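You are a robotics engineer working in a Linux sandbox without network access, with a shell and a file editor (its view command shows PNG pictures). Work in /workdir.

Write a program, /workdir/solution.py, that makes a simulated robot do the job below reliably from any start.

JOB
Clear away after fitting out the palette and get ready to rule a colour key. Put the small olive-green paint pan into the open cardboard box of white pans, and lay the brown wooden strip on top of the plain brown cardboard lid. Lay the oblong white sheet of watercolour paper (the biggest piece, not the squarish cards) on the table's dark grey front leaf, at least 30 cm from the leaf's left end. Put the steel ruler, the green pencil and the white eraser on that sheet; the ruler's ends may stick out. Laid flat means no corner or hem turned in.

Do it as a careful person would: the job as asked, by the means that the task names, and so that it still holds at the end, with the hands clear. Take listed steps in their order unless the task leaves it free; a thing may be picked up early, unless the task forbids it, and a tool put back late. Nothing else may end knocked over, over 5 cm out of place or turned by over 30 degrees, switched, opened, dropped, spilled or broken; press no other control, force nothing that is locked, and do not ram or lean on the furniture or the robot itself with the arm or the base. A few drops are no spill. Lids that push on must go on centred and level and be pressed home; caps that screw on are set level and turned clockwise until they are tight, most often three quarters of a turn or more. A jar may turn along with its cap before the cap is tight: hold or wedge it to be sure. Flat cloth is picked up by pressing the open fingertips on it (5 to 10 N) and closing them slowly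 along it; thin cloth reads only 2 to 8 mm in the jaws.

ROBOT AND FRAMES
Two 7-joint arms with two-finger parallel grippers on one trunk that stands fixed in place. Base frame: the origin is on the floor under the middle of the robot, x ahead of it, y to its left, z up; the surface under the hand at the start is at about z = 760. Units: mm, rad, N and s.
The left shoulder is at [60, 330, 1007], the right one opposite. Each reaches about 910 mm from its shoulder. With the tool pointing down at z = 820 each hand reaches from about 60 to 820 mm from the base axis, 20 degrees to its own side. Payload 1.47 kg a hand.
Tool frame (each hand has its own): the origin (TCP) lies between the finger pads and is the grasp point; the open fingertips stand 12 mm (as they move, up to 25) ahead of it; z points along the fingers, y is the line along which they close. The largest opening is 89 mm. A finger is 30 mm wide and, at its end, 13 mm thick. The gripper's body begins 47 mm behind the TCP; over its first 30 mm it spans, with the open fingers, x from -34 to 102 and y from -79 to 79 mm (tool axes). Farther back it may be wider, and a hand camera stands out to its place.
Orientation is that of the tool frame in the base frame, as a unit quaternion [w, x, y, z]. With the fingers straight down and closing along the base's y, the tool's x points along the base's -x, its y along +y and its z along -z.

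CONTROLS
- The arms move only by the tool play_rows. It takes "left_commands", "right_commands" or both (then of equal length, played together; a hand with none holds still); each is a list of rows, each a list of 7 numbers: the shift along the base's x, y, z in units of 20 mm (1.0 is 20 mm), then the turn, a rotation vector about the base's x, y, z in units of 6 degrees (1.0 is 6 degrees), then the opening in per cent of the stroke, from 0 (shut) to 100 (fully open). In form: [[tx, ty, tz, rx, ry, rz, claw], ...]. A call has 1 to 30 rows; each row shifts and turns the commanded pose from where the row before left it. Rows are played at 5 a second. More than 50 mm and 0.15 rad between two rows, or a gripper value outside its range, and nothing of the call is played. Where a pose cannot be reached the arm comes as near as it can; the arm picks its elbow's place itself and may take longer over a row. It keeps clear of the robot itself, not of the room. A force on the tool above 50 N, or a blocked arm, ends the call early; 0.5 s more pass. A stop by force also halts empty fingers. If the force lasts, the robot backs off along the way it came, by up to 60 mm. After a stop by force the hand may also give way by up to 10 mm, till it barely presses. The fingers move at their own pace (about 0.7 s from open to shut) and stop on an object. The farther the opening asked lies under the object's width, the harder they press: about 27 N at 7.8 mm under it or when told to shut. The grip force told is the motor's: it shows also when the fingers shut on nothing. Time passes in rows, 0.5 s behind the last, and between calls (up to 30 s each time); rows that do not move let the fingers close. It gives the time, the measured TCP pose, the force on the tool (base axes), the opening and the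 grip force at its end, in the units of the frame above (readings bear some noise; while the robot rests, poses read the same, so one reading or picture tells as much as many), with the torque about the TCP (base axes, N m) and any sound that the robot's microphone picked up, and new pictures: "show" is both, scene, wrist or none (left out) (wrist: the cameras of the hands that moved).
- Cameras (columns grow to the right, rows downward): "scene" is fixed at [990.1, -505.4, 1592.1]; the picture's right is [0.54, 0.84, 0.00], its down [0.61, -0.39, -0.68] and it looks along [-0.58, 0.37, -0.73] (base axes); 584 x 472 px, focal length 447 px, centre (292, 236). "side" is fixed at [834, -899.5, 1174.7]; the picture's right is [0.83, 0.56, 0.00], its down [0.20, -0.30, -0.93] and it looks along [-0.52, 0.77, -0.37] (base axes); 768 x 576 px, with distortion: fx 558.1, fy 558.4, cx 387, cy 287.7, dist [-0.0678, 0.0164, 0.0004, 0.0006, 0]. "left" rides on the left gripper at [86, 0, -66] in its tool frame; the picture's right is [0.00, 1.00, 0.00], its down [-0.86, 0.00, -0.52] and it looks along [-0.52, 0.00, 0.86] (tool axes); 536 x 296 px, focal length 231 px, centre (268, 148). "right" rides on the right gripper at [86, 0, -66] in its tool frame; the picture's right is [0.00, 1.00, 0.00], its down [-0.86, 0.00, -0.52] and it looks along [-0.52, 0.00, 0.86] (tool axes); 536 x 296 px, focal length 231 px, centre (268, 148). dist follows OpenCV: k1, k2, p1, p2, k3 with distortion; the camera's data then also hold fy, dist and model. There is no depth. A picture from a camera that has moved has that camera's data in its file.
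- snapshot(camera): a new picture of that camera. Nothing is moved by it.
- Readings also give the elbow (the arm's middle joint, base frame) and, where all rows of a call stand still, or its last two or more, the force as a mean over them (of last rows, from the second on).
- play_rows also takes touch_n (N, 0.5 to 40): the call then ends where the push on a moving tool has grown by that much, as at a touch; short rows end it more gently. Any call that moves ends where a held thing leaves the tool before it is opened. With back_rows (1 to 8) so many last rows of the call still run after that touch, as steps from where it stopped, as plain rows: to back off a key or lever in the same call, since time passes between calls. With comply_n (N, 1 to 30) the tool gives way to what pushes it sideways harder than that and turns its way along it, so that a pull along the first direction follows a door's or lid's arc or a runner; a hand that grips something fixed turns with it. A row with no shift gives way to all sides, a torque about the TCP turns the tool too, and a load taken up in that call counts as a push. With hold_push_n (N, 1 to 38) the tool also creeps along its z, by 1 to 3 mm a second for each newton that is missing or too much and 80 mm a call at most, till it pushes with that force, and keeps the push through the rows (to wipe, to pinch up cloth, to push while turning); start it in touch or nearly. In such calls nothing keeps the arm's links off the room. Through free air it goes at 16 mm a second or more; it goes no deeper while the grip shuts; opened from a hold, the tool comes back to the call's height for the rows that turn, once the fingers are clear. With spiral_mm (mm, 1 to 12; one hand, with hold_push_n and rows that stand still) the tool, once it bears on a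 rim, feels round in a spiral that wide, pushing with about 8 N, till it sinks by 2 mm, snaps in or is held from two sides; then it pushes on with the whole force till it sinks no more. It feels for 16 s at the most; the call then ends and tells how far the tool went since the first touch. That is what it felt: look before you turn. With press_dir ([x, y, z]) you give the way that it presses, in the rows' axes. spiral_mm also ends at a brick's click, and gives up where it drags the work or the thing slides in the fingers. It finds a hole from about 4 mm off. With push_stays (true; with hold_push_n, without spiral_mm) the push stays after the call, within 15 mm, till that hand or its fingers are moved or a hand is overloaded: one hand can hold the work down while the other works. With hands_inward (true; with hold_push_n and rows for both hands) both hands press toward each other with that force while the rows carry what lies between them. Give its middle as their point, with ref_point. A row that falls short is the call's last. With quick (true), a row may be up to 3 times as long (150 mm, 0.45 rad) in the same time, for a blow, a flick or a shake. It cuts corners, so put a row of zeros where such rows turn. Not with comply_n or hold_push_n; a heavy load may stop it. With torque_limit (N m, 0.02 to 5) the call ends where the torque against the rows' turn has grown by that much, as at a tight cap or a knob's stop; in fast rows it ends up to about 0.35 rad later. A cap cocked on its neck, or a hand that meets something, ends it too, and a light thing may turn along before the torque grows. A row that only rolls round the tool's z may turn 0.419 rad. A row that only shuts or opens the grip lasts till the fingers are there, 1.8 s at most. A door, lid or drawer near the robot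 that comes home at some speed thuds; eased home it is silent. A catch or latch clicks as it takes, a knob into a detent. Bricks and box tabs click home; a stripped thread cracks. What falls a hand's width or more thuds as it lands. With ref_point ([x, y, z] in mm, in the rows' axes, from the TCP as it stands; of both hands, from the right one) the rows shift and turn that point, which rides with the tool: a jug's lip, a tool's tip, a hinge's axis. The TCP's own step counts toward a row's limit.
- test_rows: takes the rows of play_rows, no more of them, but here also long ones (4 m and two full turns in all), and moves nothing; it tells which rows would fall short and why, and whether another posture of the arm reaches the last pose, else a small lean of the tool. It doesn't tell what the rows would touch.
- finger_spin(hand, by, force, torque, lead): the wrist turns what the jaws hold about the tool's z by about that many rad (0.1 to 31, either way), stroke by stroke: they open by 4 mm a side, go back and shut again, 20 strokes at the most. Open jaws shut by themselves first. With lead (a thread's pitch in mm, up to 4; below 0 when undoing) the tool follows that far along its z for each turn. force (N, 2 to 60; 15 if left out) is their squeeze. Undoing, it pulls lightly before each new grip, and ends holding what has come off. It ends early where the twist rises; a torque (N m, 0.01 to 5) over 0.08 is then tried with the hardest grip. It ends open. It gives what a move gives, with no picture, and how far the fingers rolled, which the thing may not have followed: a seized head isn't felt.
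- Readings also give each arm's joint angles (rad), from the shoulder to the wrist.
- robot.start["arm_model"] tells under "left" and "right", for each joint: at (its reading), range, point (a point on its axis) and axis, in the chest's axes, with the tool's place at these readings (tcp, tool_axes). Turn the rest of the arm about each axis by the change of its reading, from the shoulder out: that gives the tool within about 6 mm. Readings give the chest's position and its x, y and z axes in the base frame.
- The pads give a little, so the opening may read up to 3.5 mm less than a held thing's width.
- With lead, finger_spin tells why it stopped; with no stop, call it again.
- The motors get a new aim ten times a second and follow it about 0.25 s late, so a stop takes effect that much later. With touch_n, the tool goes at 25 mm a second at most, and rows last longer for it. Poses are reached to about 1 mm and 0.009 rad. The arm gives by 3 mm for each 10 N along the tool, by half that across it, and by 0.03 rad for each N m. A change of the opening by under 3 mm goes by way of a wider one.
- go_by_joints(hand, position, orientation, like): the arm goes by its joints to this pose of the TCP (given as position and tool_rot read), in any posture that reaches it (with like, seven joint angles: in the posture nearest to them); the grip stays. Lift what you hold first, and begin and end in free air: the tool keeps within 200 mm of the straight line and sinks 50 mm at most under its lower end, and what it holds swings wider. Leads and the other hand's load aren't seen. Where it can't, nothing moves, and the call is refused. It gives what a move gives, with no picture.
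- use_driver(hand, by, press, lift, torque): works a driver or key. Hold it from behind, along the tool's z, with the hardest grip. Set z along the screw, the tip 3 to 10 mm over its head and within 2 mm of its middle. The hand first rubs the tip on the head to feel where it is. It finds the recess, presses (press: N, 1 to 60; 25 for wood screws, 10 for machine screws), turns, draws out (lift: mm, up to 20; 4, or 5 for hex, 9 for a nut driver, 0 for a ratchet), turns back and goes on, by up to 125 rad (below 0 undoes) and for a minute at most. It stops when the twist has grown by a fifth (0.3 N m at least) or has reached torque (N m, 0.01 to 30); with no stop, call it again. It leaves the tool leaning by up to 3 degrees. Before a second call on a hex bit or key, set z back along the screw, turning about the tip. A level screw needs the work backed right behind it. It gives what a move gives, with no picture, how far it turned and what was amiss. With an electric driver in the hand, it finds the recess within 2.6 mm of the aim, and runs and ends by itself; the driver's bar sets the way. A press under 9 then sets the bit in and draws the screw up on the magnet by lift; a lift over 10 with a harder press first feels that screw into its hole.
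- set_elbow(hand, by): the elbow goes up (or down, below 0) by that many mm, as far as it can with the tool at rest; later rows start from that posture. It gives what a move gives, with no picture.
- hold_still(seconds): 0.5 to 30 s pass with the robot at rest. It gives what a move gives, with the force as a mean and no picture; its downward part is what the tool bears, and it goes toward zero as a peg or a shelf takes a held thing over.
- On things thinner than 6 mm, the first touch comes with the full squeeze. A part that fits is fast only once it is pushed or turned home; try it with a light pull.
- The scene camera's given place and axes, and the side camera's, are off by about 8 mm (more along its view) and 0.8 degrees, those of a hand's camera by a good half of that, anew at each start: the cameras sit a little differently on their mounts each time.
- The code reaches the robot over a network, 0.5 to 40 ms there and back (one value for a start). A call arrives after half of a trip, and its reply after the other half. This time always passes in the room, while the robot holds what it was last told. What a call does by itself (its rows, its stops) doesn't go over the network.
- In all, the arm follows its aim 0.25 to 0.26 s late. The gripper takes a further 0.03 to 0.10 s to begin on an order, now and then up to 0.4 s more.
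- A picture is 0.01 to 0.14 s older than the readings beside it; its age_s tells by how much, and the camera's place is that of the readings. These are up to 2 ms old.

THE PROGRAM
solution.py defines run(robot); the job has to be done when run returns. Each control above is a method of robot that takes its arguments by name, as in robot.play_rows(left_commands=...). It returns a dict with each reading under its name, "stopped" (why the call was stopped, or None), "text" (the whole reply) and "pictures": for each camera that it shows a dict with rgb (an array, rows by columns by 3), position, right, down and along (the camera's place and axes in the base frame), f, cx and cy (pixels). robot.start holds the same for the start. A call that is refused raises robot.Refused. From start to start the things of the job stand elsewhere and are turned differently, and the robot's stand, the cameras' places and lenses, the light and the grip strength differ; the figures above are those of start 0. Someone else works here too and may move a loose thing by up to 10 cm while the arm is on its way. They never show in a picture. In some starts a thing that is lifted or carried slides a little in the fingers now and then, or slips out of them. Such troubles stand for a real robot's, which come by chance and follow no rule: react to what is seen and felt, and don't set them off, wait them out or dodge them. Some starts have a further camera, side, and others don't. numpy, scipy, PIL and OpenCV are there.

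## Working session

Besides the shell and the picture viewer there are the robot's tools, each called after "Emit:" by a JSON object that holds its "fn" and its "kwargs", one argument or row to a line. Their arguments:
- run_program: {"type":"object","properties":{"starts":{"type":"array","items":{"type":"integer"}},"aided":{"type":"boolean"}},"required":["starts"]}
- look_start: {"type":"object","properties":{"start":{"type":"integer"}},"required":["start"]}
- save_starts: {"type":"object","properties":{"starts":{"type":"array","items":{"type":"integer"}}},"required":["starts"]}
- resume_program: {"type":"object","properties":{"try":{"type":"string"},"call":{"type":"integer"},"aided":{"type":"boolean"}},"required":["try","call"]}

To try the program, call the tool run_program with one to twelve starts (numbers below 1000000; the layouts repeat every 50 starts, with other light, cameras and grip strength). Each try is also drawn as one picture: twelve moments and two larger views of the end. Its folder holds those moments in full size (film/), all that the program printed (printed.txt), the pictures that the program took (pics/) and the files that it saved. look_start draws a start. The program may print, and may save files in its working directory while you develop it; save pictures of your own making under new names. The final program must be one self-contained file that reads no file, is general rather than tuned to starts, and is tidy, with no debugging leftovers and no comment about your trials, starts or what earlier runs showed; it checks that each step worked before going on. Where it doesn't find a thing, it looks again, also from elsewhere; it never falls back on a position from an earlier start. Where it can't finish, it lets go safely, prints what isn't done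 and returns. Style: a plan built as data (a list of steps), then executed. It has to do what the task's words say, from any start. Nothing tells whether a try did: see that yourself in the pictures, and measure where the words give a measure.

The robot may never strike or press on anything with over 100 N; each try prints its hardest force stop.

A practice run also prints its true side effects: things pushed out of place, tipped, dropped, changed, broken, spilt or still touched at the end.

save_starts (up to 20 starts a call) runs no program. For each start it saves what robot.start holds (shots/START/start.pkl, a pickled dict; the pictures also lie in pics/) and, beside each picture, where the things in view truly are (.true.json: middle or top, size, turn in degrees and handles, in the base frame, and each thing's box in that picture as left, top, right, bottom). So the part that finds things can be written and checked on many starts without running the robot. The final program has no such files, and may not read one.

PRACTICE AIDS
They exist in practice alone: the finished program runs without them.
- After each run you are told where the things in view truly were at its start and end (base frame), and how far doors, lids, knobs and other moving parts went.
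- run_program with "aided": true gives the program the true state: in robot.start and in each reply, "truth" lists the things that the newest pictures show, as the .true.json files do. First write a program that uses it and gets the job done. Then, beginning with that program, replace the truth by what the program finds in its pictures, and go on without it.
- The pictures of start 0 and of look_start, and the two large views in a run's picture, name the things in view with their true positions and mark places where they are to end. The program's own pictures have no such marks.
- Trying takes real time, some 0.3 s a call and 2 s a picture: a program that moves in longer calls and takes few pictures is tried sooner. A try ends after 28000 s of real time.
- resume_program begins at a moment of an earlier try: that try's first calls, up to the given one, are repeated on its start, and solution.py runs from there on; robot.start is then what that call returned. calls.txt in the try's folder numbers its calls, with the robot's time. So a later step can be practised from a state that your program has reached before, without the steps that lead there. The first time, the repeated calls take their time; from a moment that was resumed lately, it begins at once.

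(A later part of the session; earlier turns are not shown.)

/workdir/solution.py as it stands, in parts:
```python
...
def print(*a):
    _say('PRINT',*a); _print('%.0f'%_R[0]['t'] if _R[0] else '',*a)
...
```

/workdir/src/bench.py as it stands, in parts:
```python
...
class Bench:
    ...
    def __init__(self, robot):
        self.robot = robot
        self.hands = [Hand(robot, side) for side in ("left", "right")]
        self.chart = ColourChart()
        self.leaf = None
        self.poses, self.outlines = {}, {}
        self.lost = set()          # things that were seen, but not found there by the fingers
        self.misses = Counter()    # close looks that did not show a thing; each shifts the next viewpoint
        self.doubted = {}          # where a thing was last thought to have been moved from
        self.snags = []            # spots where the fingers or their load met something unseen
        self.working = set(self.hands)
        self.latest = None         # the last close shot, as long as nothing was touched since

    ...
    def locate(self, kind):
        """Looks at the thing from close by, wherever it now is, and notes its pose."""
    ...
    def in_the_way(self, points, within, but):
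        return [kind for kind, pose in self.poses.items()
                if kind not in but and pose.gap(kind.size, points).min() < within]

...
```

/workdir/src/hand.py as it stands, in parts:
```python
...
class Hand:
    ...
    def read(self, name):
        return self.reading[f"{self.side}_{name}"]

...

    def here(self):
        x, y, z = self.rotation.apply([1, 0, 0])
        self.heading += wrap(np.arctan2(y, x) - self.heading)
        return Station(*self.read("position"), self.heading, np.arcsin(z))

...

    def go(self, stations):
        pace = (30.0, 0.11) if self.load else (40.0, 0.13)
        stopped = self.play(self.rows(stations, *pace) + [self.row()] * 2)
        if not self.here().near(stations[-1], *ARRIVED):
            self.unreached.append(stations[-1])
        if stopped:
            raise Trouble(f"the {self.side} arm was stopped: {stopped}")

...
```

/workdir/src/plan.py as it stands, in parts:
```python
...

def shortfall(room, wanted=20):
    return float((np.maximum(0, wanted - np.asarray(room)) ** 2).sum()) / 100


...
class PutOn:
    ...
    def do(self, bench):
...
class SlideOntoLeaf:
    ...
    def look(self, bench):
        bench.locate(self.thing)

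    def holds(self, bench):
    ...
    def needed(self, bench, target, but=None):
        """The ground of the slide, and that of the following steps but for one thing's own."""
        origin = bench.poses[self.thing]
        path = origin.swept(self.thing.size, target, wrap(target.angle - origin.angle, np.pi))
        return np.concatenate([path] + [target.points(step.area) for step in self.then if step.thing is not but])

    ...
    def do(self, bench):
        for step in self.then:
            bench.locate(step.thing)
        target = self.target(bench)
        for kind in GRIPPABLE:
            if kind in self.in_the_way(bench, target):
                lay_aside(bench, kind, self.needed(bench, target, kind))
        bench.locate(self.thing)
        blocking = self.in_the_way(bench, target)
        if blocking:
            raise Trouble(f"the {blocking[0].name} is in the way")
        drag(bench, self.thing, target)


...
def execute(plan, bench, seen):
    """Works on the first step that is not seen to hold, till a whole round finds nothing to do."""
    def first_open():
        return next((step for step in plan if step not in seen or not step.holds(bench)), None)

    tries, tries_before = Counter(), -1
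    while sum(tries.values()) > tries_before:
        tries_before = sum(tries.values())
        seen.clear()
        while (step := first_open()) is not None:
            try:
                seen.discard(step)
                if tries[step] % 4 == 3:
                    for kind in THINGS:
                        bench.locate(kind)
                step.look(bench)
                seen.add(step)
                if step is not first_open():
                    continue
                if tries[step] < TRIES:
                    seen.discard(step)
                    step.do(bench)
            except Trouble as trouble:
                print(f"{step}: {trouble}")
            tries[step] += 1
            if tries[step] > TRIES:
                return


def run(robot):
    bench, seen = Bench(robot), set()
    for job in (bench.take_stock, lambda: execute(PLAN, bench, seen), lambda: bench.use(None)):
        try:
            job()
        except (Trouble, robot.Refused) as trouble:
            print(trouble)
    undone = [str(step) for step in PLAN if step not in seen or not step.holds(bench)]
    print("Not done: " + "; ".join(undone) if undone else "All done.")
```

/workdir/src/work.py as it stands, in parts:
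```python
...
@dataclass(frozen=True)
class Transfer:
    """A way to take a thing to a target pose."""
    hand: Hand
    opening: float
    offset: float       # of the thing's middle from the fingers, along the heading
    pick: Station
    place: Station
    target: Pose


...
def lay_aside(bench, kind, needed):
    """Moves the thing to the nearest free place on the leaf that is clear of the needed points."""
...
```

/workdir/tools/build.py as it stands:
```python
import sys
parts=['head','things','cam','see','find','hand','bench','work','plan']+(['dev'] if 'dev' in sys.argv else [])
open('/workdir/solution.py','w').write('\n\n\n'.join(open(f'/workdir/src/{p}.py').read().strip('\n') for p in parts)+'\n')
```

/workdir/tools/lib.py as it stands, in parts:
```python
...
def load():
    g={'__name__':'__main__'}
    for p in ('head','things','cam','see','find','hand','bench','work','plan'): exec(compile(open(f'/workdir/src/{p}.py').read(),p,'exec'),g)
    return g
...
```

View /workdir/pics/m.png

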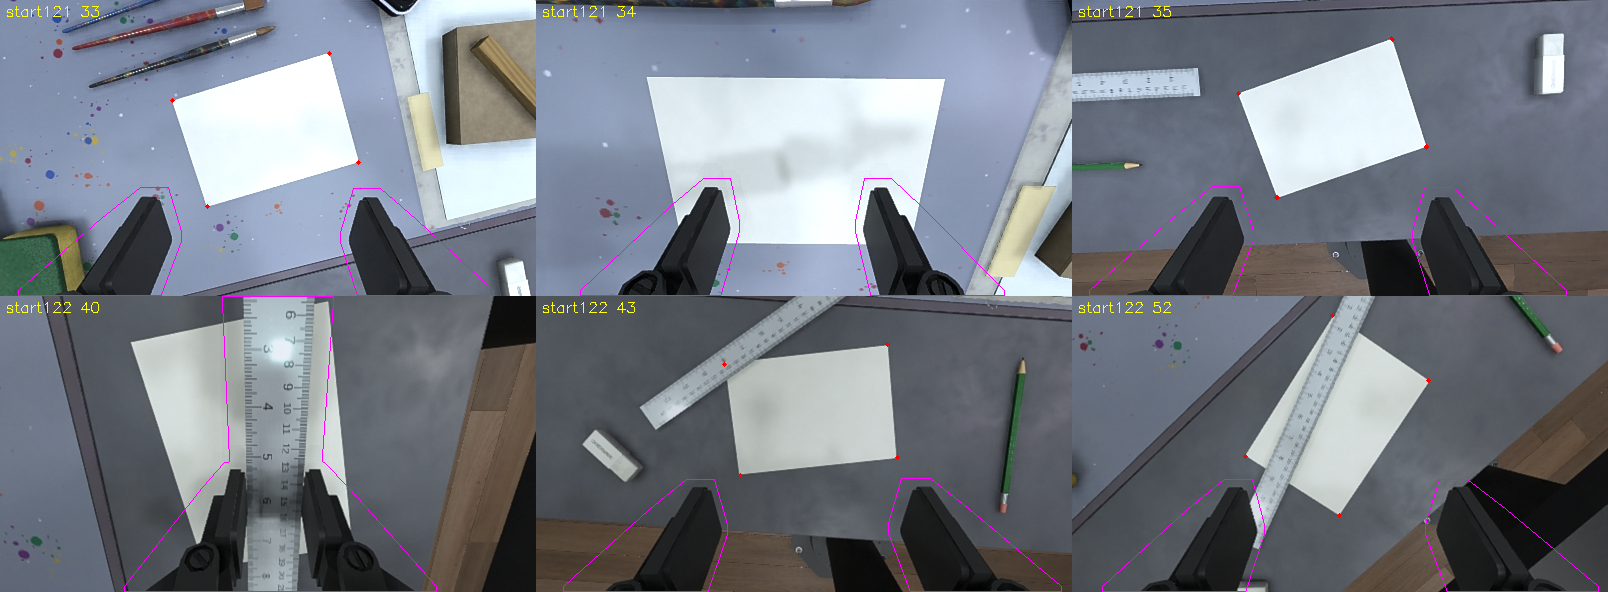

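```bash
cd /workdir; python3 - <<'E'
p='src/plan.py'; s=open(p).read()
a=s.index("        for step in self.then:\n            bench.locate(step.thing)"); b=s.index("        bench.locate(self.thing)\n        blocking")
s=s[:a]+'''        movable = [step.thing for step in self.then]
        for kind in movable:
            bench.locate(kind)
        target = self.target(bench)
        for kind in movable:
            if kind in self.in_the_way(bench, target):
                lay_aside(bench, kind, self.needed(bench, target, kind))
'''+s[b:]
s=s.replace('''def shortfall(room, wanted=20):
''','''def shortfall(room, wanted=20):
    """The cost of having less room than wanted."""
''')
s=s.replace('''    """Works on the first step that is not seen to hold, till a whole round finds nothing to do."""
''','''    """Works on the first step that is not seen to hold, till a whole round finds nothing to do.

    `seen` keeps the steps whose things have been looked at since they were last worked on.
    """
''')
s=s.replace('''def run(robot):
''','''def run(robot):
    """Finds the things, executes the plan, takes the hands away and tells what is not done."""
''')
s=s.replace('''                if tries[step] % 4 == 3:
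''','''                if tries[step] % 4 == 3:      # something else may have been moved into the way
''')
open(p,'w').write(s)
p='src/work.py'; s=open(p).read()
s=s.replace('''class Transfer:
    """A way to take a thing to a target pose."""
''','''class Transfer:
    """A way to take a thing to a target pose."""
''')
open(p,'w').write(s)
p='src/hand.py'; s=open(p).read()
s=s.replace('''    def here(self):
''','''    def here(self):
        """The measured station; its heading keeps count of whole turns."""
''')
s=s.replace('''    def go(self, stations):
''','''    def go(self, stations):
        """Moves through free air, more gently with a load."""
''')
open(p,'w').write(s)
p='src/bench.py'; s=open(p).read()
s=s.replace('''        self.poses, self.outlines = {}, {}
''','''        self.poses = {}            # where each thing was last seen or laid
        self.outlines = {}         # how plain its outline was in the last close look
''')
open(p,'w').write(s)
E
python3 tools/build.py; python3 -m pyflakes solution.py 2>&1 | head; awk 'length>120{print FNR": "length}' solution.py; wc -l solution.py; grep -n -i "trial\|start\b\|starts\|earlier\|run " solution.py | cut -c1-140; sed -n '/^# -* what is known/,/^    def sees_well/p' solution.py | tail -62
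```

```text
python3.13: No module named pyflakes
1202 solution.py
167:        """The camera's place, and each pixel's sideways run per mm of descent."""
357:                trials = pose + steps * size
358:                scores = self.score(trials, reach, 16)
361:                pose = trials[scores.argmax()]
501:        self.robot, self.side, self.reading = robot, side, robot.start
502:        self.shoulder = np.add(robot.start["chest position"], robot.start["arm_model"][side]["point"][0])
557:    def route(self, goal, start=None):
559:        return [(start or self.here()).lifted(), goal.lifted(), goal]
675:        shots = [hand.shot(hand.reading) for hand in self.hands if first and hand.reading is self.robot.start]
681:            for start in range(0, count, MAX_ROWS):
682:                part = slice(start, start + MAX_ROWS)
986:        start = Station.touching(spot, hand.natural(origin.angle + way * np.pi / 2, spot.xy), lean, opening)
987:        end = start.carried(origin, target, turn)
988:        options.append((hand.strain(start) + hand.strain(end) + 4 * lean + back / 20, hand, start, end))
989:    for _, hand, start, end in sorted(options, key=lambda option: option[0])[:20]:
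990:        if hand.reaches(hand.route(start) + [end, end.lifted()]):
997:        hand.go(hand.route(start.raised(45)))
999:        higher = hand.feel_down(start)
        for shot in shots:
            self.chart.balance(shot)
        if first:
            self.leaf = find_leaf(shots)
        return shots

    def take_stock(self, kinds=THINGS):
        """Notes each thing's likeliest place on the whole table, whatever was known of it."""
        shots = self.survey()
        for kind in kinds:
            self.outlines.pop(kind, None)
            self.lost.discard(kind)
            fits = self.sight(kind, shots, TABLE_Z, TABLE_BOUNDS, 1.5)
            if fits:
                self.poses[kind] = fits[0][1]

    def sight(self, kind, shots, level, bounds, cell, hint=None):
        """Where the shots may show the thing lying at that level: (score, pose), best first."""
        view = TopView(shots, level + kind.height, bounds, cell)
        on_table = (view.grid - self.leaf.xy) @ self.leaf.axes[1] < LEAF.width / 2
        others = [known for known in self.poses.items() if kind.shadowed and known[0] is not kind]
        matcher = Matcher(view, kind, others)
        fits = matcher.search(on_table) + ([matcher.refine(np.append(hint.xy, hint.angle))] if hint else [])
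        return [(score, Pose(*pose, level)) for score, pose in sorted(fits, key=lambda fit: -fit[0]) if score > LIKELY]

    def look(self, hand):
        shot = hand.shot()
        self.chart.balance(shot)
        return shot

    def look_down(self, x, y, z):
        """A shot from that camera place, by the hand that gets there most easily."""
        def cost(choice):
            hand, station = choice
            return (hand.strain(station) + 6 * abs(station.lean - 0.47) + 0.2 * abs(station.heading - hand.heading)
                    + 0.5 * (hand not in self.working))

        hand, station = min(((hand, Station.of_camera(x, y, z, hand.bearing((x, y)) + twist, lean))
                             for hand in self.hands for twist in np.linspace(-2.4, 2.4, 13)
                             for lean in (0.3, 0.38, 0.47, 0.55, 0.63, 0.72)), key=cost)
        self.use(hand)
        hand.grip = OPEN
        hand.go(hand.route(station))
        return self.look(hand)

    def look_aside(self, side):
        """A shot from a little to one side of the latest."""
        return self.look_down(*(self.latest.frame()[0] + (-25, 40 * side, 0)))

    def guesses(self, kind):
        """Rough places where the thing may lie, from ever wider looks."""
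        if kind in self.lost:
            self.take_stock([kind])
        last = self.poses.get(kind)
        bounds = around(last, STRAY) if kind in self.outlines else TABLE_BOUNDS
        if last:
            yield last
            shot = self.look_down(last.x, last.y, TABLE_Z + 380)
            yield from (pose for _, pose in self.sight(kind, [shot], TABLE_Z, bounds, 1.5)[:2])
        yield from (pose for _, pose in self.sight(kind, self.survey(), TABLE_Z, bounds, 1.5)[:3])

    def sees_well(self, kind, pose):
```

```bash
cd /workdir; sed -i 's/trials/nearby/g' src/find.py; python3 tools/build.py; python3 - <<'E'
import ast,re,collections
src=open('solution.py').read(); t=ast.parse(src)
names=set()
for n in ast.walk(t):
    if isinstance(n,(ast.FunctionDef,ast.ClassDef)): names.add(n.name)
    elif isinstance(n,ast.Name) and isinstance(n.ctx,ast.Store): names.add(n.id)
    elif isinstance(n,ast.Attribute) and isinstance(n.ctx,ast.Store): names.add(n.attr)
    elif isinstance(n,ast.alias): names.add(n.asname or n.name)
    elif isinstance(n,ast.arg): names.add(n.arg)
print([n for n in names if len(re.findall(r'\b'+n+r'\b',src))<2])
print(re.findall(r'open\(|pickle|import \w+',src))
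E
cp solution.py exp/final_candidate_1.py; sed -n '/^ON_THE_SHEET/,$p' solution.py
```

```text
[]
['import itertools', 'import Counter', 'import dataclass', 'import cv2', 'import numpy', 'import least_squares', 'import Rotation', 'open(', 'open(', 'open(']
ON_THE_SHEET = (
    PutOn(RULER, SHEET, area=(365, 54)),
    PutOn(PENCIL, SHEET, area=(178, 122), beside=(RULER,)),
    PutOn(ERASER, SHEET, area=(174, 120), beside=(RULER, PENCIL)),
)
PLAN = [
    PutIn(PAN, BOX, area=(110, 96), turns=(0.0, np.pi / 2)),
    PutOn(STRIP, LID, area=(117, 103), turns=(0.7, -0.7, 0.55, -0.55, 0.85, -0.85)),
    SlideOntoLeaf(SHEET, from_left_end=300, then=ON_THE_SHEET),
    *ON_THE_SHEET,
]
TRIES = 12      # for each step


def execute(plan, bench, seen):
    """Works on the first step that is not seen to hold, till a whole round finds nothing to do.

    `seen` keeps the steps whose things have been looked at since they were last worked on.
    """
    def first_open():
        return next((step for step in plan if step not in seen or not step.holds(bench)), None)

    tries, tries_before = Counter(), -1
    while sum(tries.values()) > tries_before:
        tries_before = sum(tries.values())
        seen.clear()
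        while (step := first_open()) is not None:
            try:
                seen.discard(step)
                if tries[step] % 4 == 3:      # something else may have been moved into the way
                    for kind in THINGS:
                        bench.locate(kind)
                step.look(bench)
                seen.add(step)
                if step is not first_open():
                    continue
                if tries[step] < TRIES:
                    seen.discard(step)
                    step.do(bench)
            except Trouble as trouble:
                print(f"{step}: {trouble}")
            tries[step] += 1
            if tries[step] > TRIES:
                return


def run(robot):
    """Finds the things, executes the plan, takes the hands away and tells what is not done."""
    bench, seen = Bench(robot), set()
    for job in (bench.take_stock, lambda: execute(PLAN, bench, seen), lambda: bench.use(None)):
        try:
            job()
        except (Trouble, robot.Refused) as trouble:
            print(trouble)
    undone = [str(step) for step in PLAN if step not in seen or not step.holds(bench)]
    print("Not done: " + "; ".join(undone) if undone else "All done.")
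```

Emit:
{"fn": "run_program", "kwargs": {
  "starts": [30,31,32,33,34,35,36,37,38,39]
}}

```text
start 30: the program ran to its end; ended at 549 s after 335 calls; force stops 0; side effects: none; picture: runs/021_start30/film.png
truly, at the start (base frame, mm): full pan middle [346.0, -397.0, 765.0], turned -4.0 degrees; cardboard box middle [624.0, -307.0, 779.0], turned 175.0 degrees; wooden strip middle [637.0, -192.0, 767.0], turned -43.0 degrees; cardboard box lid middle [621.0, -75.0, 772.0], turned 178.0 degrees; watercolour paper sheet middle [695.0, 250.0, 760.0]; table front leaf top [391.0, -100.0, 760.0], turned -90.0 degrees; steel ruler middle [566.0, 270.0, 761.0], turned 105.0 degrees; pencil middle [366.0, 86.0, 764.0], turned 134.0 degrees; eraser middle [423.0, 333.0, 766.0], turned 140.0 degrees; full pan middle [597.0, -274.0, 789.0], turned -92.0 degrees; half pan middle [595.0, -261.0, 779.0], turned -94.0 degrees; full pan middle [601.0, -286.0, 779.0], turned 176.0 degrees; half pan middle [614.0, -261.0, 779.0], turned -94.0 degrees; full pan middle [589.0, -305.0, 769.0], turned 174.0 degrees; full pan middle [597.0, -318.0, 779.0], turned 176.0 degrees; full pan middle [641.0, -267.0, 789.0], turned -93.0 degrees
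truly, at the end (base frame, mm): full pan middle [611.0, -320.0, 789.0], turned 86.0 degrees; cardboard box middle [624.0, -307.0, 779.0], turned 175.0 degrees; wooden strip middle [621.0, -73.0, 787.0], turned -53.0 degrees; cardboard box lid middle [621.0, -75.0, 772.0], turned 178.0 degrees; watercolour paper sheet middle [390.0, 286.0, 760.0]; table front leaf top [391.0, -100.0, 760.0], turned -90.0 degrees; steel ruler middle [389.0, 287.0, 762.0], turned 88.0 degrees; pencil middle [429.0, 287.0, 764.0], turned 90.0 degrees; eraser middle [353.0, 287.0, 766.0], turned 89.0 degrees; kitchen scale tare button middle [564.0, 595.0, 779.0], slid to -0.0 (shut 0.0, open 2.0); sponge middle [606.0, 527.0, 776.0]; full pan middle [587.0, -339.0, 769.0], turned 177.0 degrees; full pan middle [597.0, -318.0, 779.0], turned 176.0 degrees; full pan middle [610.0, -341.0, 769.0], turned 177.0 degrees; full pan middle [589.0, -305.0, 769.0], turned 174.0 degrees; full pan middle [620.0, -323.0, 779.0], turned 176.0 degrees
truly, parts that move: kitchen scale tare button slides from 0 (shut) to 2 (open) mm: -0 at the start, -0 to -0 on the way, -0 at the end; paper tin lid turns from 0 (shut) to 150 (open) degrees: -0 at the start, -0 to -0 on the way, -0 at the end
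eraser on the sheet: the eraser slipped out of the fingers
eraser on the sheet: the eraser met something on its way down
All done.

start 31: the program ran to its end; ended at 371 s after 224 calls; force stops 0; side effects: none; picture: runs/021_start31/film.png
truly, at the start (base frame, mm): full pan middle [342.0, -223.0, 765.0], turned -135.0 degrees; cardboard box middle [711.0, -418.0, 779.0], turned -83.0 degrees; wooden strip middle [658.0, -193.0, 767.0], turned -143.0 degrees; cardboard box lid middle [724.0, -65.0, 772.0], turned -7.0 degrees; watercolour paper sheet middle [745.0, 200.0, 760.0]; table front leaf top [441.0, -150.0, 760.0], turned -90.0 degrees; steel ruler middle [615.0, 190.0, 761.0], turned -89.0 degrees; pencil middle [396.0, 179.0, 764.0], turned -102.0 degrees; eraser middle [560.0, 246.0, 766.0], turned -63.0 degrees; full pan middle [668.0, -409.0, 789.0], turned 8.0 degrees; full pan middle [666.0, -412.0, 779.0], turned 7.0 degrees; full pan middle [671.0, -389.0, 769.0], turned -82.0 degrees; half pan middle [687.0, -400.0, 789.0], turned -81.0 degrees
truly, at the end (base frame, mm): full pan middle [727.0, -431.0, 789.0], turned -173.0 degrees; cardboard box middle [711.0, -418.0, 779.0], turned -83.0 degrees; wooden strip middle [725.0, -64.0, 787.0], turned -136.0 degrees; cardboard box lid middle [724.0, -65.0, 772.0], turned -7.0 degrees; watercolour paper sheet middle [443.0, 201.0, 760.0]; table front leaf top [441.0, -150.0, 760.0], turned -90.0 degrees; steel ruler middle [442.0, 201.0, 762.0], turned -88.0 degrees; pencil middle [406.0, 201.0, 764.0], turned 92.0 degrees; eraser middle [479.0, 202.0, 766.0], turned -89.0 degrees; kitchen scale tare button middle [614.0, 545.0, 779.0], slid to -0.0 (shut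 0.0, open 2.0); sponge middle [656.0, 477.0, 776.0]; half pan middle [668.0, -437.0, 779.0], turned 7.0 degrees; half pan middle [672.0, -456.0, 779.0], turned 7.0 degrees; full pan middle [668.0, -409.0, 789.0], turned 8.0 degrees; full pan middle [666.0, -412.0, 779.0], turned 7.0 degrees; full pan middle [684.0, -451.0, 789.0], turned 9.0 degrees
truly, parts that move: kitchen scale tare button slides from 0 (shut) to 2 (open) mm: -0 at the start, -0 to -0 on the way, -0 at the end; paper tin lid turns from 0 (shut) to 150 (open) degrees: -0 at the start, -0 to -0 on the way, -0 at the end
pencil on the sheet: the pencil is no longer where it was seen
All done.

start 32: the program ran to its end; ended at 306 s after 182 calls; force stops 0; side effects: none; picture: runs/021_start32/film.png
truly, at the start (base frame, mm): full pan middle [485.0, -498.0, 765.0], turned -143.0 degrees; cardboard box middle [661.0, -245.0, 779.0], turned -157.0 degrees; wooden strip middle [572.0, -76.0, 767.0], turned 59.0 degrees; cardboard box lid middle [680.0, -46.0, 772.0], turned 90.0 degrees; watercolour paper sheet middle [695.0, 200.0, 760.0]; table front leaf top [391.0, -150.0, 760.0], turned -90.0 degrees; steel ruler middle [560.0, 200.0, 761.0], turned -90.0 degrees; pencil middle [514.0, 13.0, 764.0], turned 95.0 degrees; eraser middle [457.0, 123.0, 766.0], turned -122.0 degrees; full pan middle [622.0, -228.0, 789.0], turned -64.0 degrees; half pan middle [614.0, -218.0, 779.0], turned -66.0 degrees; full pan middle [631.0, -237.0, 779.0], turned -156.0 degrees; full pan middle [642.0, -268.0, 779.0], turned -156.0 degrees; full pan middle [643.0, -291.0, 769.0], turned -155.0 degrees; half pan middle [631.0, -209.0, 779.0], turned -66.0 degrees; full pan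 middle [665.0, -261.0, 779.0], turned -156.0 degrees
truly, at the end (base frame, mm): full pan middle [656.0, -261.0, 789.0], turned -67.0 degrees; cardboard box middle [661.0, -245.0, 779.0], turned -157.0 degrees; wooden strip middle [681.0, -47.0, 787.0], turned 40.0 degrees; cardboard box lid middle [680.0, -46.0, 772.0], turned 90.0 degrees; watercolour paper sheet middle [392.0, 225.0, 760.0]; table front leaf top [391.0, -150.0, 760.0], turned -90.0 degrees; steel ruler middle [394.0, 223.0, 762.0], turned -91.0 degrees; pencil middle [358.0, 227.0, 764.0], turned 90.0 degrees; eraser middle [432.0, 200.0, 766.0], turned -90.0 degrees; kitchen scale tare button middle [564.0, 545.0, 779.0], slid to -0.0 (shut 0.0, open 2.0); sponge middle [606.0, 477.0, 776.0]; kitchen scale middle [650.0, 600.0, 769.0], turned -90.0 degrees; paint tube middle [700.0, -524.0, 769.0], turned -87.0 degrees; paint tube middle [704.0, -556.0, 769.0], turned -90.0 degrees; full pan middle [643.0, -291.0, 769.0], turned -155.0 degrees; paint tube middle [702.0, -583.0, 769.0], turned -89.0 degrees
truly, parts that move: kitchen scale tare button slides from 0 (shut) to 2 (open) mm: -0 at the start, -0 to -0 on the way, -0 at the end; mixing flap turns from 0 (shut) to 184 (open) degrees: 184 at the start, 184 to 184 on the way, 184 at the end; paper tin lid turns from 0 (shut) to 150 (open) degrees: -0 at the start, -0 to -0 on the way, -0 at the end
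All done.

start 33: the program ran to its end; ended at 379 s after 226 calls; force stops 0; side effects: none; picture: runs/021_start33/film.png
truly, at the start (base frame, mm): full pan middle [345.0, -212.0, 765.0], turned 84.0 degrees; cardboard box middle [660.0, -169.0, 779.0], turned -147.0 degrees; wooden strip middle [656.0, -21.0, 767.0], turned 87.0 degrees; cardboard box lid middle [740.0, -30.0, 772.0], turned -90.0 degrees; watercolour paper sheet middle [745.0, 250.0, 760.0]; table front leaf top [441.0, -100.0, 760.0], turned -90.0 degrees; steel ruler middle [610.0, 250.0, 761.0], turned -90.0 degrees; pencil middle [493.0, 411.0, 764.0], turned 91.0 degrees; eraser middle [553.0, 345.0, 766.0], turned 51.0 degrees; half pan middle [609.0, -150.0, 779.0], turned -57.0 degrees; full pan middle [618.0, -159.0, 789.0], turned -55.0 degrees; half pan middle [625.0, -138.0, 779.0], turned -57.0 degrees; full pan middle [649.0, -127.0, 789.0], turned -56.0 degrees; full pan middle [629.0, -166.0, 779.0], turned -147.0 degrees; full pan middle [646.0, -126.0, 779.0], turned -57.0 degrees; half pan middle [665.0, -139.0, 789.0], turned -145.0 degrees
truly, at the end (base frame, mm): full pan middle [657.0, -186.0, 789.0], turned 122.0 degrees; cardboard box middle [660.0, -169.0, 779.0], turned -147.0 degrees; wooden strip middle [742.0, -30.0, 787.0], turned 31.0 degrees; cardboard box lid middle [740.0, -30.0, 772.0], turned -90.0 degrees; watercolour paper sheet middle [441.0, 250.0, 760.0]; table front leaf top [441.0, -100.0, 760.0], turned -90.0 degrees; steel ruler middle [442.0, 249.0, 762.0], turned -90.0 degrees; pencil middle [404.0, 250.0, 764.0], turned -90.0 degrees; eraser middle [481.0, 251.0, 766.0], turned -90.0 degrees; sponge middle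 [656.0, 527.0, 776.0]; kitchen scale middle [700.0, 650.0, 769.0], turned -90.0 degrees
truly, parts that move: kitchen scale tare button slides from 0 (shut) to 2 (open) mm: -0 at the start, -0 to -0 on the way, -0 at the end; mixing flap turns from 0 (shut) to 184 (open) degrees: 184 at the start, 184 to 184 on the way, 184 at the end; paper tin lid turns from 0 (shut) to 150 (open) degrees: -0 at the start, -0 to -0 on the way, -0 at the end
olive pan in the box of pans: the olive pan is no longer where it was seen
All done.

start 34: the program ran to its end; ended at 360 s after 210 calls; force stops 0; side effects: none; picture: runs/021_start34/film.png
truly, at the start (base frame, mm): full pan middle [395.0, -517.0, 765.0], turned 99.0 degrees; cardboard box middle [657.0, -336.0, 779.0], turned -106.0 degrees; wooden strip middle [607.0, -68.0, 767.0], turned -67.0 degrees; cardboard box lid middle [740.0, -105.0, 772.0], turned 86.0 degrees; watercolour paper sheet middle [745.0, 200.0, 760.0]; table front leaf top [441.0, -150.0, 760.0], turned -90.0 degrees; steel ruler middle [600.0, 314.0, 761.0], turned 178.0 degrees; pencil middle [494.0, 30.0, 764.0], turned 118.0 degrees; eraser middle [403.0, 166.0, 766.0], turned -78.0 degrees; full pan middle [621.0, -312.0, 789.0], turned -14.0 degrees; half pan middle [610.0, -337.0, 779.0], turned -15.0 degrees; full pan middle [618.0, -313.0, 779.0], turned -15.0 degrees; full pan middle [619.0, -356.0, 789.0], turned -13.0 degrees; half pan middle [606.0, -356.0, 779.0], turned -15.0 degrees; half pan middle [641.0, -310.0, 789.0], turned -103.0 degrees; full pan middle [632.0, -354.0, 779.0], turned -105.0 degrees
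truly, at the end (base frame, mm): full pan middle [667.0, -354.0, 789.0], turned 165.0 degrees; cardboard box middle [657.0, -336.0, 779.0], turned -106.0 degrees; wooden strip middle [741.0, -107.0, 787.0], turned -152.0 degrees; cardboard box lid middle [740.0, -105.0, 772.0], turned 86.0 degrees; watercolour paper sheet middle [442.0, 199.0, 760.0]; table front leaf top [441.0, -150.0, 760.0], turned -90.0 degrees; steel ruler middle [443.0, 200.0, 762.0], turned -90.0 degrees; pencil middle [405.0, 200.0, 764.0], turned 90.0 degrees; eraser middle [481.0, 199.0, 766.0], turned 90.0 degrees; kitchen scale tare button middle [614.0, 545.0, 779.0], slid to -0.0 (shut 0.0, open 2.0); full pan middle [619.0, -356.0, 789.0], turned -13.0 degrees; half pan middle [610.0, -337.0, 779.0], turned -15.0 degrees; sponge middle [656.0, 477.0, 776.0]; full pan middle [632.0, -354.0, 779.0], turned -105.0 degrees; full pan middle [621.0, -312.0, 789.0], turned -14.0 degrees; full pan middle [618.0, -313.0, 779.0], turned -15.0 degrees
truly, parts that move: kitchen scale tare button slides from 0 (shut) to 2 (open) mm: -0 at the start, -0 to -0 on the way, -0 at the end; paper tin lid turns from 0 (shut) to 150 (open) degrees: -0 at the start, -0 to -0 on the way, -0 at the end
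All done.

start 35: the program ran to its end; ended at 360 s after 216 calls; force stops 0; side effects: none; picture: runs/021_start35/film.png
truly, at the start (base frame, mm): full pan middle [486.0, -484.0, 765.0], turned -87.0 degrees; cardboard box middle [630.0, -287.0, 779.0], turned 99.0 degrees; wooden strip middle [624.0, -127.0, 767.0], turned 0.0 degrees; cardboard box lid middle [690.0, -30.0, 772.0], turned -90.0 degrees; watercolour paper sheet middle [695.0, 250.0, 760.0]; table front leaf top [391.0, -100.0, 760.0], turned -90.0 degrees; steel ruler middle [559.0, 227.0, 762.0], turned 88.0 degrees; pencil middle [365.0, 302.0, 764.0], turned -124.0 degrees; eraser middle [438.0, 26.0, 766.0], turned 80.0 degrees; full pan middle [590.0, -259.0, 769.0], turned 100.0 degrees; full pan middle [613.0, -263.0, 779.0], turned 99.0 degrees; full pan middle [594.0, -282.0, 769.0], turned 101.0 degrees; full pan middle [613.0, -287.0, 779.0], turned 99.0 degrees; full pan middle [597.0, -304.0, 769.0], turned 101.0 degrees; full pan middle [624.0, -253.0, 769.0], turned 98.0 degrees; half pan middle [616.0, -323.0, 789.0], turned -177.0 degrees
truly, at the end (base frame, mm): full pan middle [613.0, -275.0, 789.0], turned -171.0 degrees; cardboard box middle [630.0, -287.0, 779.0], turned 99.0 degrees; wooden strip middle [691.0, -31.0, 787.0], turned 31.0 degrees; cardboard box lid middle [690.0, -30.0, 772.0], turned -90.0 degrees; watercolour paper sheet middle [392.0, 249.0, 760.0]; table front leaf top [391.0, -100.0, 760.0], turned -90.0 degrees; steel ruler middle [392.0, 251.0, 762.0], turned 90.0 degrees; pencil middle [356.0, 251.0, 764.0], turned 91.0 degrees; eraser middle [432.0, 249.0, 766.0], turned 90.0 degrees; kitchen scale tare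 button middle [564.0, 595.0, 779.0], slid to -0.0 (shut 0.0, open 2.0); sponge middle [606.0, 527.0, 776.0]; full pan middle [604.0, -329.0, 779.0], turned 99.0 degrees; half pan middle [616.0, -323.0, 789.0], turned -177.0 degrees; full pan middle [597.0, -304.0, 769.0], turned 101.0 degrees; full pan middle [616.0, -307.0, 779.0], turned 99.0 degrees; full pan middle [636.0, -318.0, 789.0], turned -169.0 degrees
truly, parts that move: kitchen scale tare button slides from 0 (shut) to 2 (open) mm: -0 at the start, -0 to -0 on the way, -0 at the end; paper tin lid turns from 0 (shut) to 150 (open) degrees: -0 at the start, -0 to -0 on the way, -0 at the end
sheet on the front leaf: the pencil slipped out of the fingers
All done.

start 36: the program ran to its end; ended at 682 s after 404 calls; force stops 1, the hardest at 50 N; side effects: none; picture: runs/021_start36/film.png
truly, at the start (base frame, mm): full pan middle [283.0, -260.0, 765.0], turned -102.0 degrees; cardboard box middle [636.0, -436.0, 779.0], turned 10.0 degrees; wooden strip middle [585.0, -175.0, 767.0], turned 88.0 degrees; cardboard box lid middle [690.0, -130.0, 772.0], turned -90.0 degrees; watercolour paper sheet middle [695.0, 150.0, 760.0]; table front leaf top [391.0, -200.0, 760.0], turned -90.0 degrees; steel ruler middle [550.0, 220.0, 761.0], turned -68.0 degrees; pencil middle [353.0, 281.0, 764.0], turned -27.0 degrees; eraser middle [299.0, 11.0, 766.0], turned -30.0 degrees; half pan middle [600.0, -423.0, 789.0], turned 94.0 degrees; full pan middle [594.0, -411.0, 779.0], turned 11.0 degrees; full pan middle [606.0, -443.0, 789.0], turned 103.0 degrees; full pan middle [599.0, -441.0, 779.0], turned 11.0 degrees; full pan middle [616.0, -422.0, 779.0], turned 11.0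 degrees; full pan middle [618.0, -404.0, 769.0], turned 12.0 degrees; full pan middle [635.0, -420.0, 779.0], turned 11.0 degrees
truly, at the end (base frame, mm): full pan middle [661.0, -418.0, 789.0], turned -76.0 degrees; cardboard box middle [651.0, -436.0, 779.0], turned 9.0 degrees; wooden strip middle [690.0, -131.0, 787.0], turned 40.0 degrees; cardboard box lid middle [690.0, -130.0, 772.0], turned -90.0 degrees; watercolour paper sheet middle [391.0, 150.0, 760.0]; table front leaf top [391.0, -200.0, 760.0], turned -90.0 degrees; steel ruler middle [390.0, 151.0, 762.0], turned -90.0 degrees; pencil middle [428.0, 147.0, 764.0], turned -90.0 degrees; eraser middle [352.0, 148.0, 766.0], turned -89.0 degrees; kitchen scale tare button middle [564.0, 495.0, 779.0], slid to -0.0 (shut 0.0, open 2.0); half pan middle [613.0, -423.0, 789.0], turned 92.0 degrees; sponge middle [606.0, 427.0, 776.0]; full pan middle [620.0, -443.0, 789.0], turned 101.0 degrees; full pan middle [609.0, -411.0, 779.0], turned 9.0 degrees; half pan middle [630.0, -461.0, 789.0], turned 7.0 degrees; full pan middle [623.0, -477.0, 769.0], turned 10.0 degrees
truly, parts that move: kitchen scale tare button slides from 0 (shut) to 2 (open) mm: -0 at the start, -0 to -0 on the way, -0 at the end; paper tin lid turns from 0 (shut) to 150 (open) degrees: -0 at the start, -0 to -0 on the way, -0 at the end
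olive pan in the box of pans: the eraser is no longer where it was seen
olive pan in the box of pans: the right arm was stopped: stopped in row 16 (right hand): the force on the tool passed its limit at 50 N (the readings are from after the stop); the commanded pose is now the measured one
olive pan in the box of pans: the fingers missed the eraser
sheet on the front leaf: the ruler slipped out of the fingers
sheet on the front leaf: the pencil slipped out of the fingers
eraser on the sheet: the fingers missed the eraser
All done.

start 37: the program ran to its end; ended at 323 s after 193 calls; force stops 0; side effects: none; picture: runs/021_start37/film.png
truly, at the start (base frame, mm): full pan middle [576.0, -328.0, 765.0], turned 28.0 degrees; cardboard box middle [715.0, -367.0, 779.0], turned 17.0 degrees; wooden strip middle [621.0, -135.0, 767.0], turned 43.0 degrees; cardboard box lid middle [740.0, -130.0, 772.0], turned -90.0 degrees; watercolour paper sheet middle [745.0, 150.0, 760.0]; table front leaf top [441.0, -200.0, 760.0], turned -90.0 degrees; steel ruler middle [610.0, 150.0, 761.0], turned -90.0 degrees; pencil middle [356.0, 355.0, 764.0], turned -111.0 degrees; eraser middle [548.0, 193.0, 766.0], turned -131.0 degrees; full pan middle [670.0, -347.0, 779.0], turned 17.0 degrees; half pan middle [678.0, -358.0, 789.0], turned 100.0 degrees; full pan middle [672.0, -343.0, 769.0], turned 21.0 degrees
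truly, at the end (base frame, mm): full pan middle [725.0, -344.0, 789.0], turned 106.0 degrees; cardboard box middle [715.0, -367.0, 779.0], turned 17.0 degrees; wooden strip middle [741.0, -131.0, 787.0], turned 32.0 degrees; cardboard box lid middle [740.0, -130.0, 772.0], turned -90.0 degrees; watercolour paper sheet middle [442.0, 150.0, 760.0]; table front leaf top [441.0, -200.0, 760.0], turned -90.0 degrees; steel ruler middle [442.0, 148.0, 762.0], turned -90.0 degrees; pencil middle [402.0, 149.0, 764.0], turned -90.0 degrees; eraser middle [480.0, 149.0, 766.0], turned -90.0 degrees; kitchen scale tare button middle [614.0, 495.0, 779.0], slid to -0.0 (shut 0.0, open 2.0); sponge middle [656.0, 427.0, 776.0]; half pan middle [678.0, -358.0, 789.0], turned 100.0 degrees; full pan middle [686.0, -377.0, 789.0], turned 109.0 degrees; full pan middle [670.0, -347.0, 779.0], turned 17.0 degrees; kitchen scale middle [700.0, 550.0, 769.0], turned -90.0 degrees; full pan middle [693.0, -412.0, 769.0], turned 18.0 degrees
truly, parts that move: kitchen scale tare button slides from 0 (shut) to 2 (open) mm: -0 at the start, -0 to -0 on the way, -0 at the end; paper tin lid turns from 0 (shut) to 150 (open) degrees: -0 at the start, -0 to -0 on the way, -0 at the end
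All done.

start 38: the program ran to its end; ended at 428 s after 250 calls; force stops 0; side effects: none; picture: runs/021_start38/film.png
truly, at the start (base frame, mm): full pan middle [502.0, -32.0, 765.0], turned 158.0 degrees; cardboard box middle [660.0, -240.0, 779.0], turned 57.0 degrees; wooden strip middle [650.0, -75.0, 767.0], turned -88.0 degrees; cardboard box lid middle [740.0, -30.0, 772.0], turned -90.0 degrees; watercolour paper sheet middle [745.0, 250.0, 760.0]; table front leaf top [441.0, -100.0, 760.0], turned -90.0 degrees; steel ruler middle [645.0, 283.0, 761.0], turned -84.0 degrees; pencil middle [465.0, 183.0, 764.0], turned -44.0 degrees; eraser middle [558.0, 332.0, 766.0], turned -63.0 degrees; full pan middle [613.0, -254.0, 779.0], turned 58.0 degrees; half pan middle [626.0, -257.0, 789.0], turned 141.0 degrees; full pan middle [612.0, -250.0, 769.0], turned 61.0 degrees; full pan middle [624.0, -231.0, 769.0], turned 59.0 degrees; full pan middle [636.0, -245.0, 779.0], turned 58.0 degrees; full pan middle [636.0, -212.0, 769.0], turned 59.0 degrees; full pan middle [647.0, -229.0, 779.0], turned 58.0 degrees
truly, at the end (base frame, mm): full pan middle [656.0, -214.0, 788.0], turned 148.0 degrees; cardboard box middle [660.0, -240.0, 779.0], turned 57.0 degrees; wooden strip middle [741.0, -31.0, 787.0], turned -140.0 degrees; cardboard box lid middle [740.0, -30.0, 772.0], turned -90.0 degrees; watercolour paper sheet middle [450.0, 251.0, 760.0]; table front leaf top [441.0, -100.0, 760.0], turned -90.0 degrees; steel ruler middle [446.0, 251.0, 762.0], turned -87.0 degrees; pencil middle [486.0, 251.0, 764.0], turned -87.0 degrees; eraser middle [411.0, 225.0, 766.0], turned -88.0 degrees; kitchen scale tare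 button middle [614.0, 595.0, 779.0], slid to -0.0 (shut 0.0, open 2.0); sponge middle [656.0, 527.0, 776.0]; full pan middle [613.0, -254.0, 779.0], turned 58.0 degrees; half pan middle [626.0, -257.0, 789.0], turned 141.0 degrees; full pan middle [612.0, -250.0, 769.0], turned 61.0 degrees; full pan middle [644.0, -267.0, 789.0], turned 150.0 degrees; kitchen scale middle [700.0, 650.0, 769.0], turned -90.0 degrees
truly, parts that move: kitchen scale tare button slides from 0 (shut) to 2 (open) mm: -0 at the start, -0 to -0 on the way, -0 at the end; paper tin lid turns from 0 (shut) to 150 (open) degrees: -0 at the start, -0 to -0 on the way, -0 at the end
wooden strip on the cardboard lid: the fingers missed the wooden strip
sheet on the front leaf: the eraser slipped out of the fingers
ruler on the sheet: the ruler slipped out of the fingers
All done.

start 39: the program ran to its end; ended at 411 s after 250 calls; force stops 0; side effects: none; picture: runs/021_start39/film.png
truly, at the start (base frame, mm): full pan middle [496.0, -511.0, 765.0], turned 18.0 degrees; cardboard box middle [690.0, -464.0, 779.0], turned 105.0 degrees; wooden strip middle [755.0, -346.0, 767.0], turned 175.0 degrees; cardboard box lid middle [719.0, -203.0, 772.0], turned 0.0 degrees; watercolour paper sheet middle [745.0, 150.0, 760.0]; table front leaf top [441.0, -200.0, 760.0], turned -90.0 degrees; steel ruler middle [649.0, 164.0, 761.0], turned -87.0 degrees; pencil middle [510.0, 102.0, 764.0], turned 166.0 degrees; eraser middle [386.0, 286.0, 766.0], turned 165.0 degrees; full pan middle [647.0, -440.0, 769.0], turned 107.0 degrees; full pan middle [670.0, -442.0, 779.0], turned 106.0 degrees
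truly, at the end (base frame, mm): full pan middle [669.0, -452.0, 789.0], turned 15.0 degrees; cardboard box middle [690.0, -464.0, 779.0], turned 105.0 degrees; wooden strip middle [718.0, -202.0, 787.0], turned -130.0 degrees; cardboard box lid middle [719.0, -203.0, 772.0], turned 0.0 degrees; watercolour paper sheet middle [442.0, 151.0, 760.0]; table front leaf top [441.0, -200.0, 760.0], turned -90.0 degrees; steel ruler middle [440.0, 153.0, 762.0], turned -90.0 degrees; pencil middle [479.0, 152.0, 764.0], turned 90.0 degrees; eraser middle [401.0, 152.0, 766.0], turned -90.0 degrees; kitchen scale tare button middle [614.0, 495.0, 779.0], slid to -0.0 (shut 0.0, open 2.0); full pan middle [647.0, -440.0, 769.0], turned 107.0 degrees; full pan middle [653.0, -463.0, 769.0], turned 107.0 degrees; sponge middle [656.0, 427.0, 776.0]; full pan middle [659.0, -484.0, 769.0], turned 107.0 degrees; full pan middle [669.0, -508.0, 779.0], turned 106.0 degrees; half pan middle [680.0, -501.0, 789.0], turned -171.0 degrees
truly, parts that move: kitchen scale tare button slides from 0 (shut) to 2 (open) mm: -0 at the start, -0 to -0 on the way, -0 at the end; paper tin lid turns from 0 (shut) to 150 (open) degrees: -0 at the start, -0 to -0 on the way, -0 at the end; mixing flap turns from 0 (shut) to 184 (open) degrees: 184 at the start, 184 to 184 on the way, 184 at the end; pan rack spring tab turns from -5 (shut) to 12 (open) degrees: -1.3 at the start, -1.3 to -1.3 on the way, -1.3 at the end; pan rack spring tab turns from -5 (shut) to 12 (open) degrees: -1.3 at the start, -1.3 to -1.3 on the way, -1.3 at the end; pan rack spring tab turns from -5 (shut) to 12 (open) degrees: -1.3 at the start, -1.3 to -1.3 on the way, -1.3 at the end
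wooden strip on the cardboard lid: the wooden strip slipped out of the fingers
sheet on the front leaf: the eraser slipped out of the fingers
pencil on the sheet: the pencil slipped out of the fingers
pencil on the sheet: the pencil slipped out of the fingers
All done.
```

```bash
cd /workdir; python3 tools/build.py dev; ls runs/021_start36/pics | head -30 | tr '\n' ' '
```

```text
000_left.json 000_left.png 000_right.json 000_right.png 000_scene.json 000_scene.png 000_side.json 000_side.png 001_left.json 001_left.png 001_right.json 001_right.png 003_left.json 003_left.png 003_right.json 003_right.png 004_left.json 004_left.png 004_right.json 004_right.png 006_left.json 006_left.png 006_right.json 006_right.png 010_right.json 010_right.png 013_right.json 013_right.png 015_right.json 015_right.png 
```

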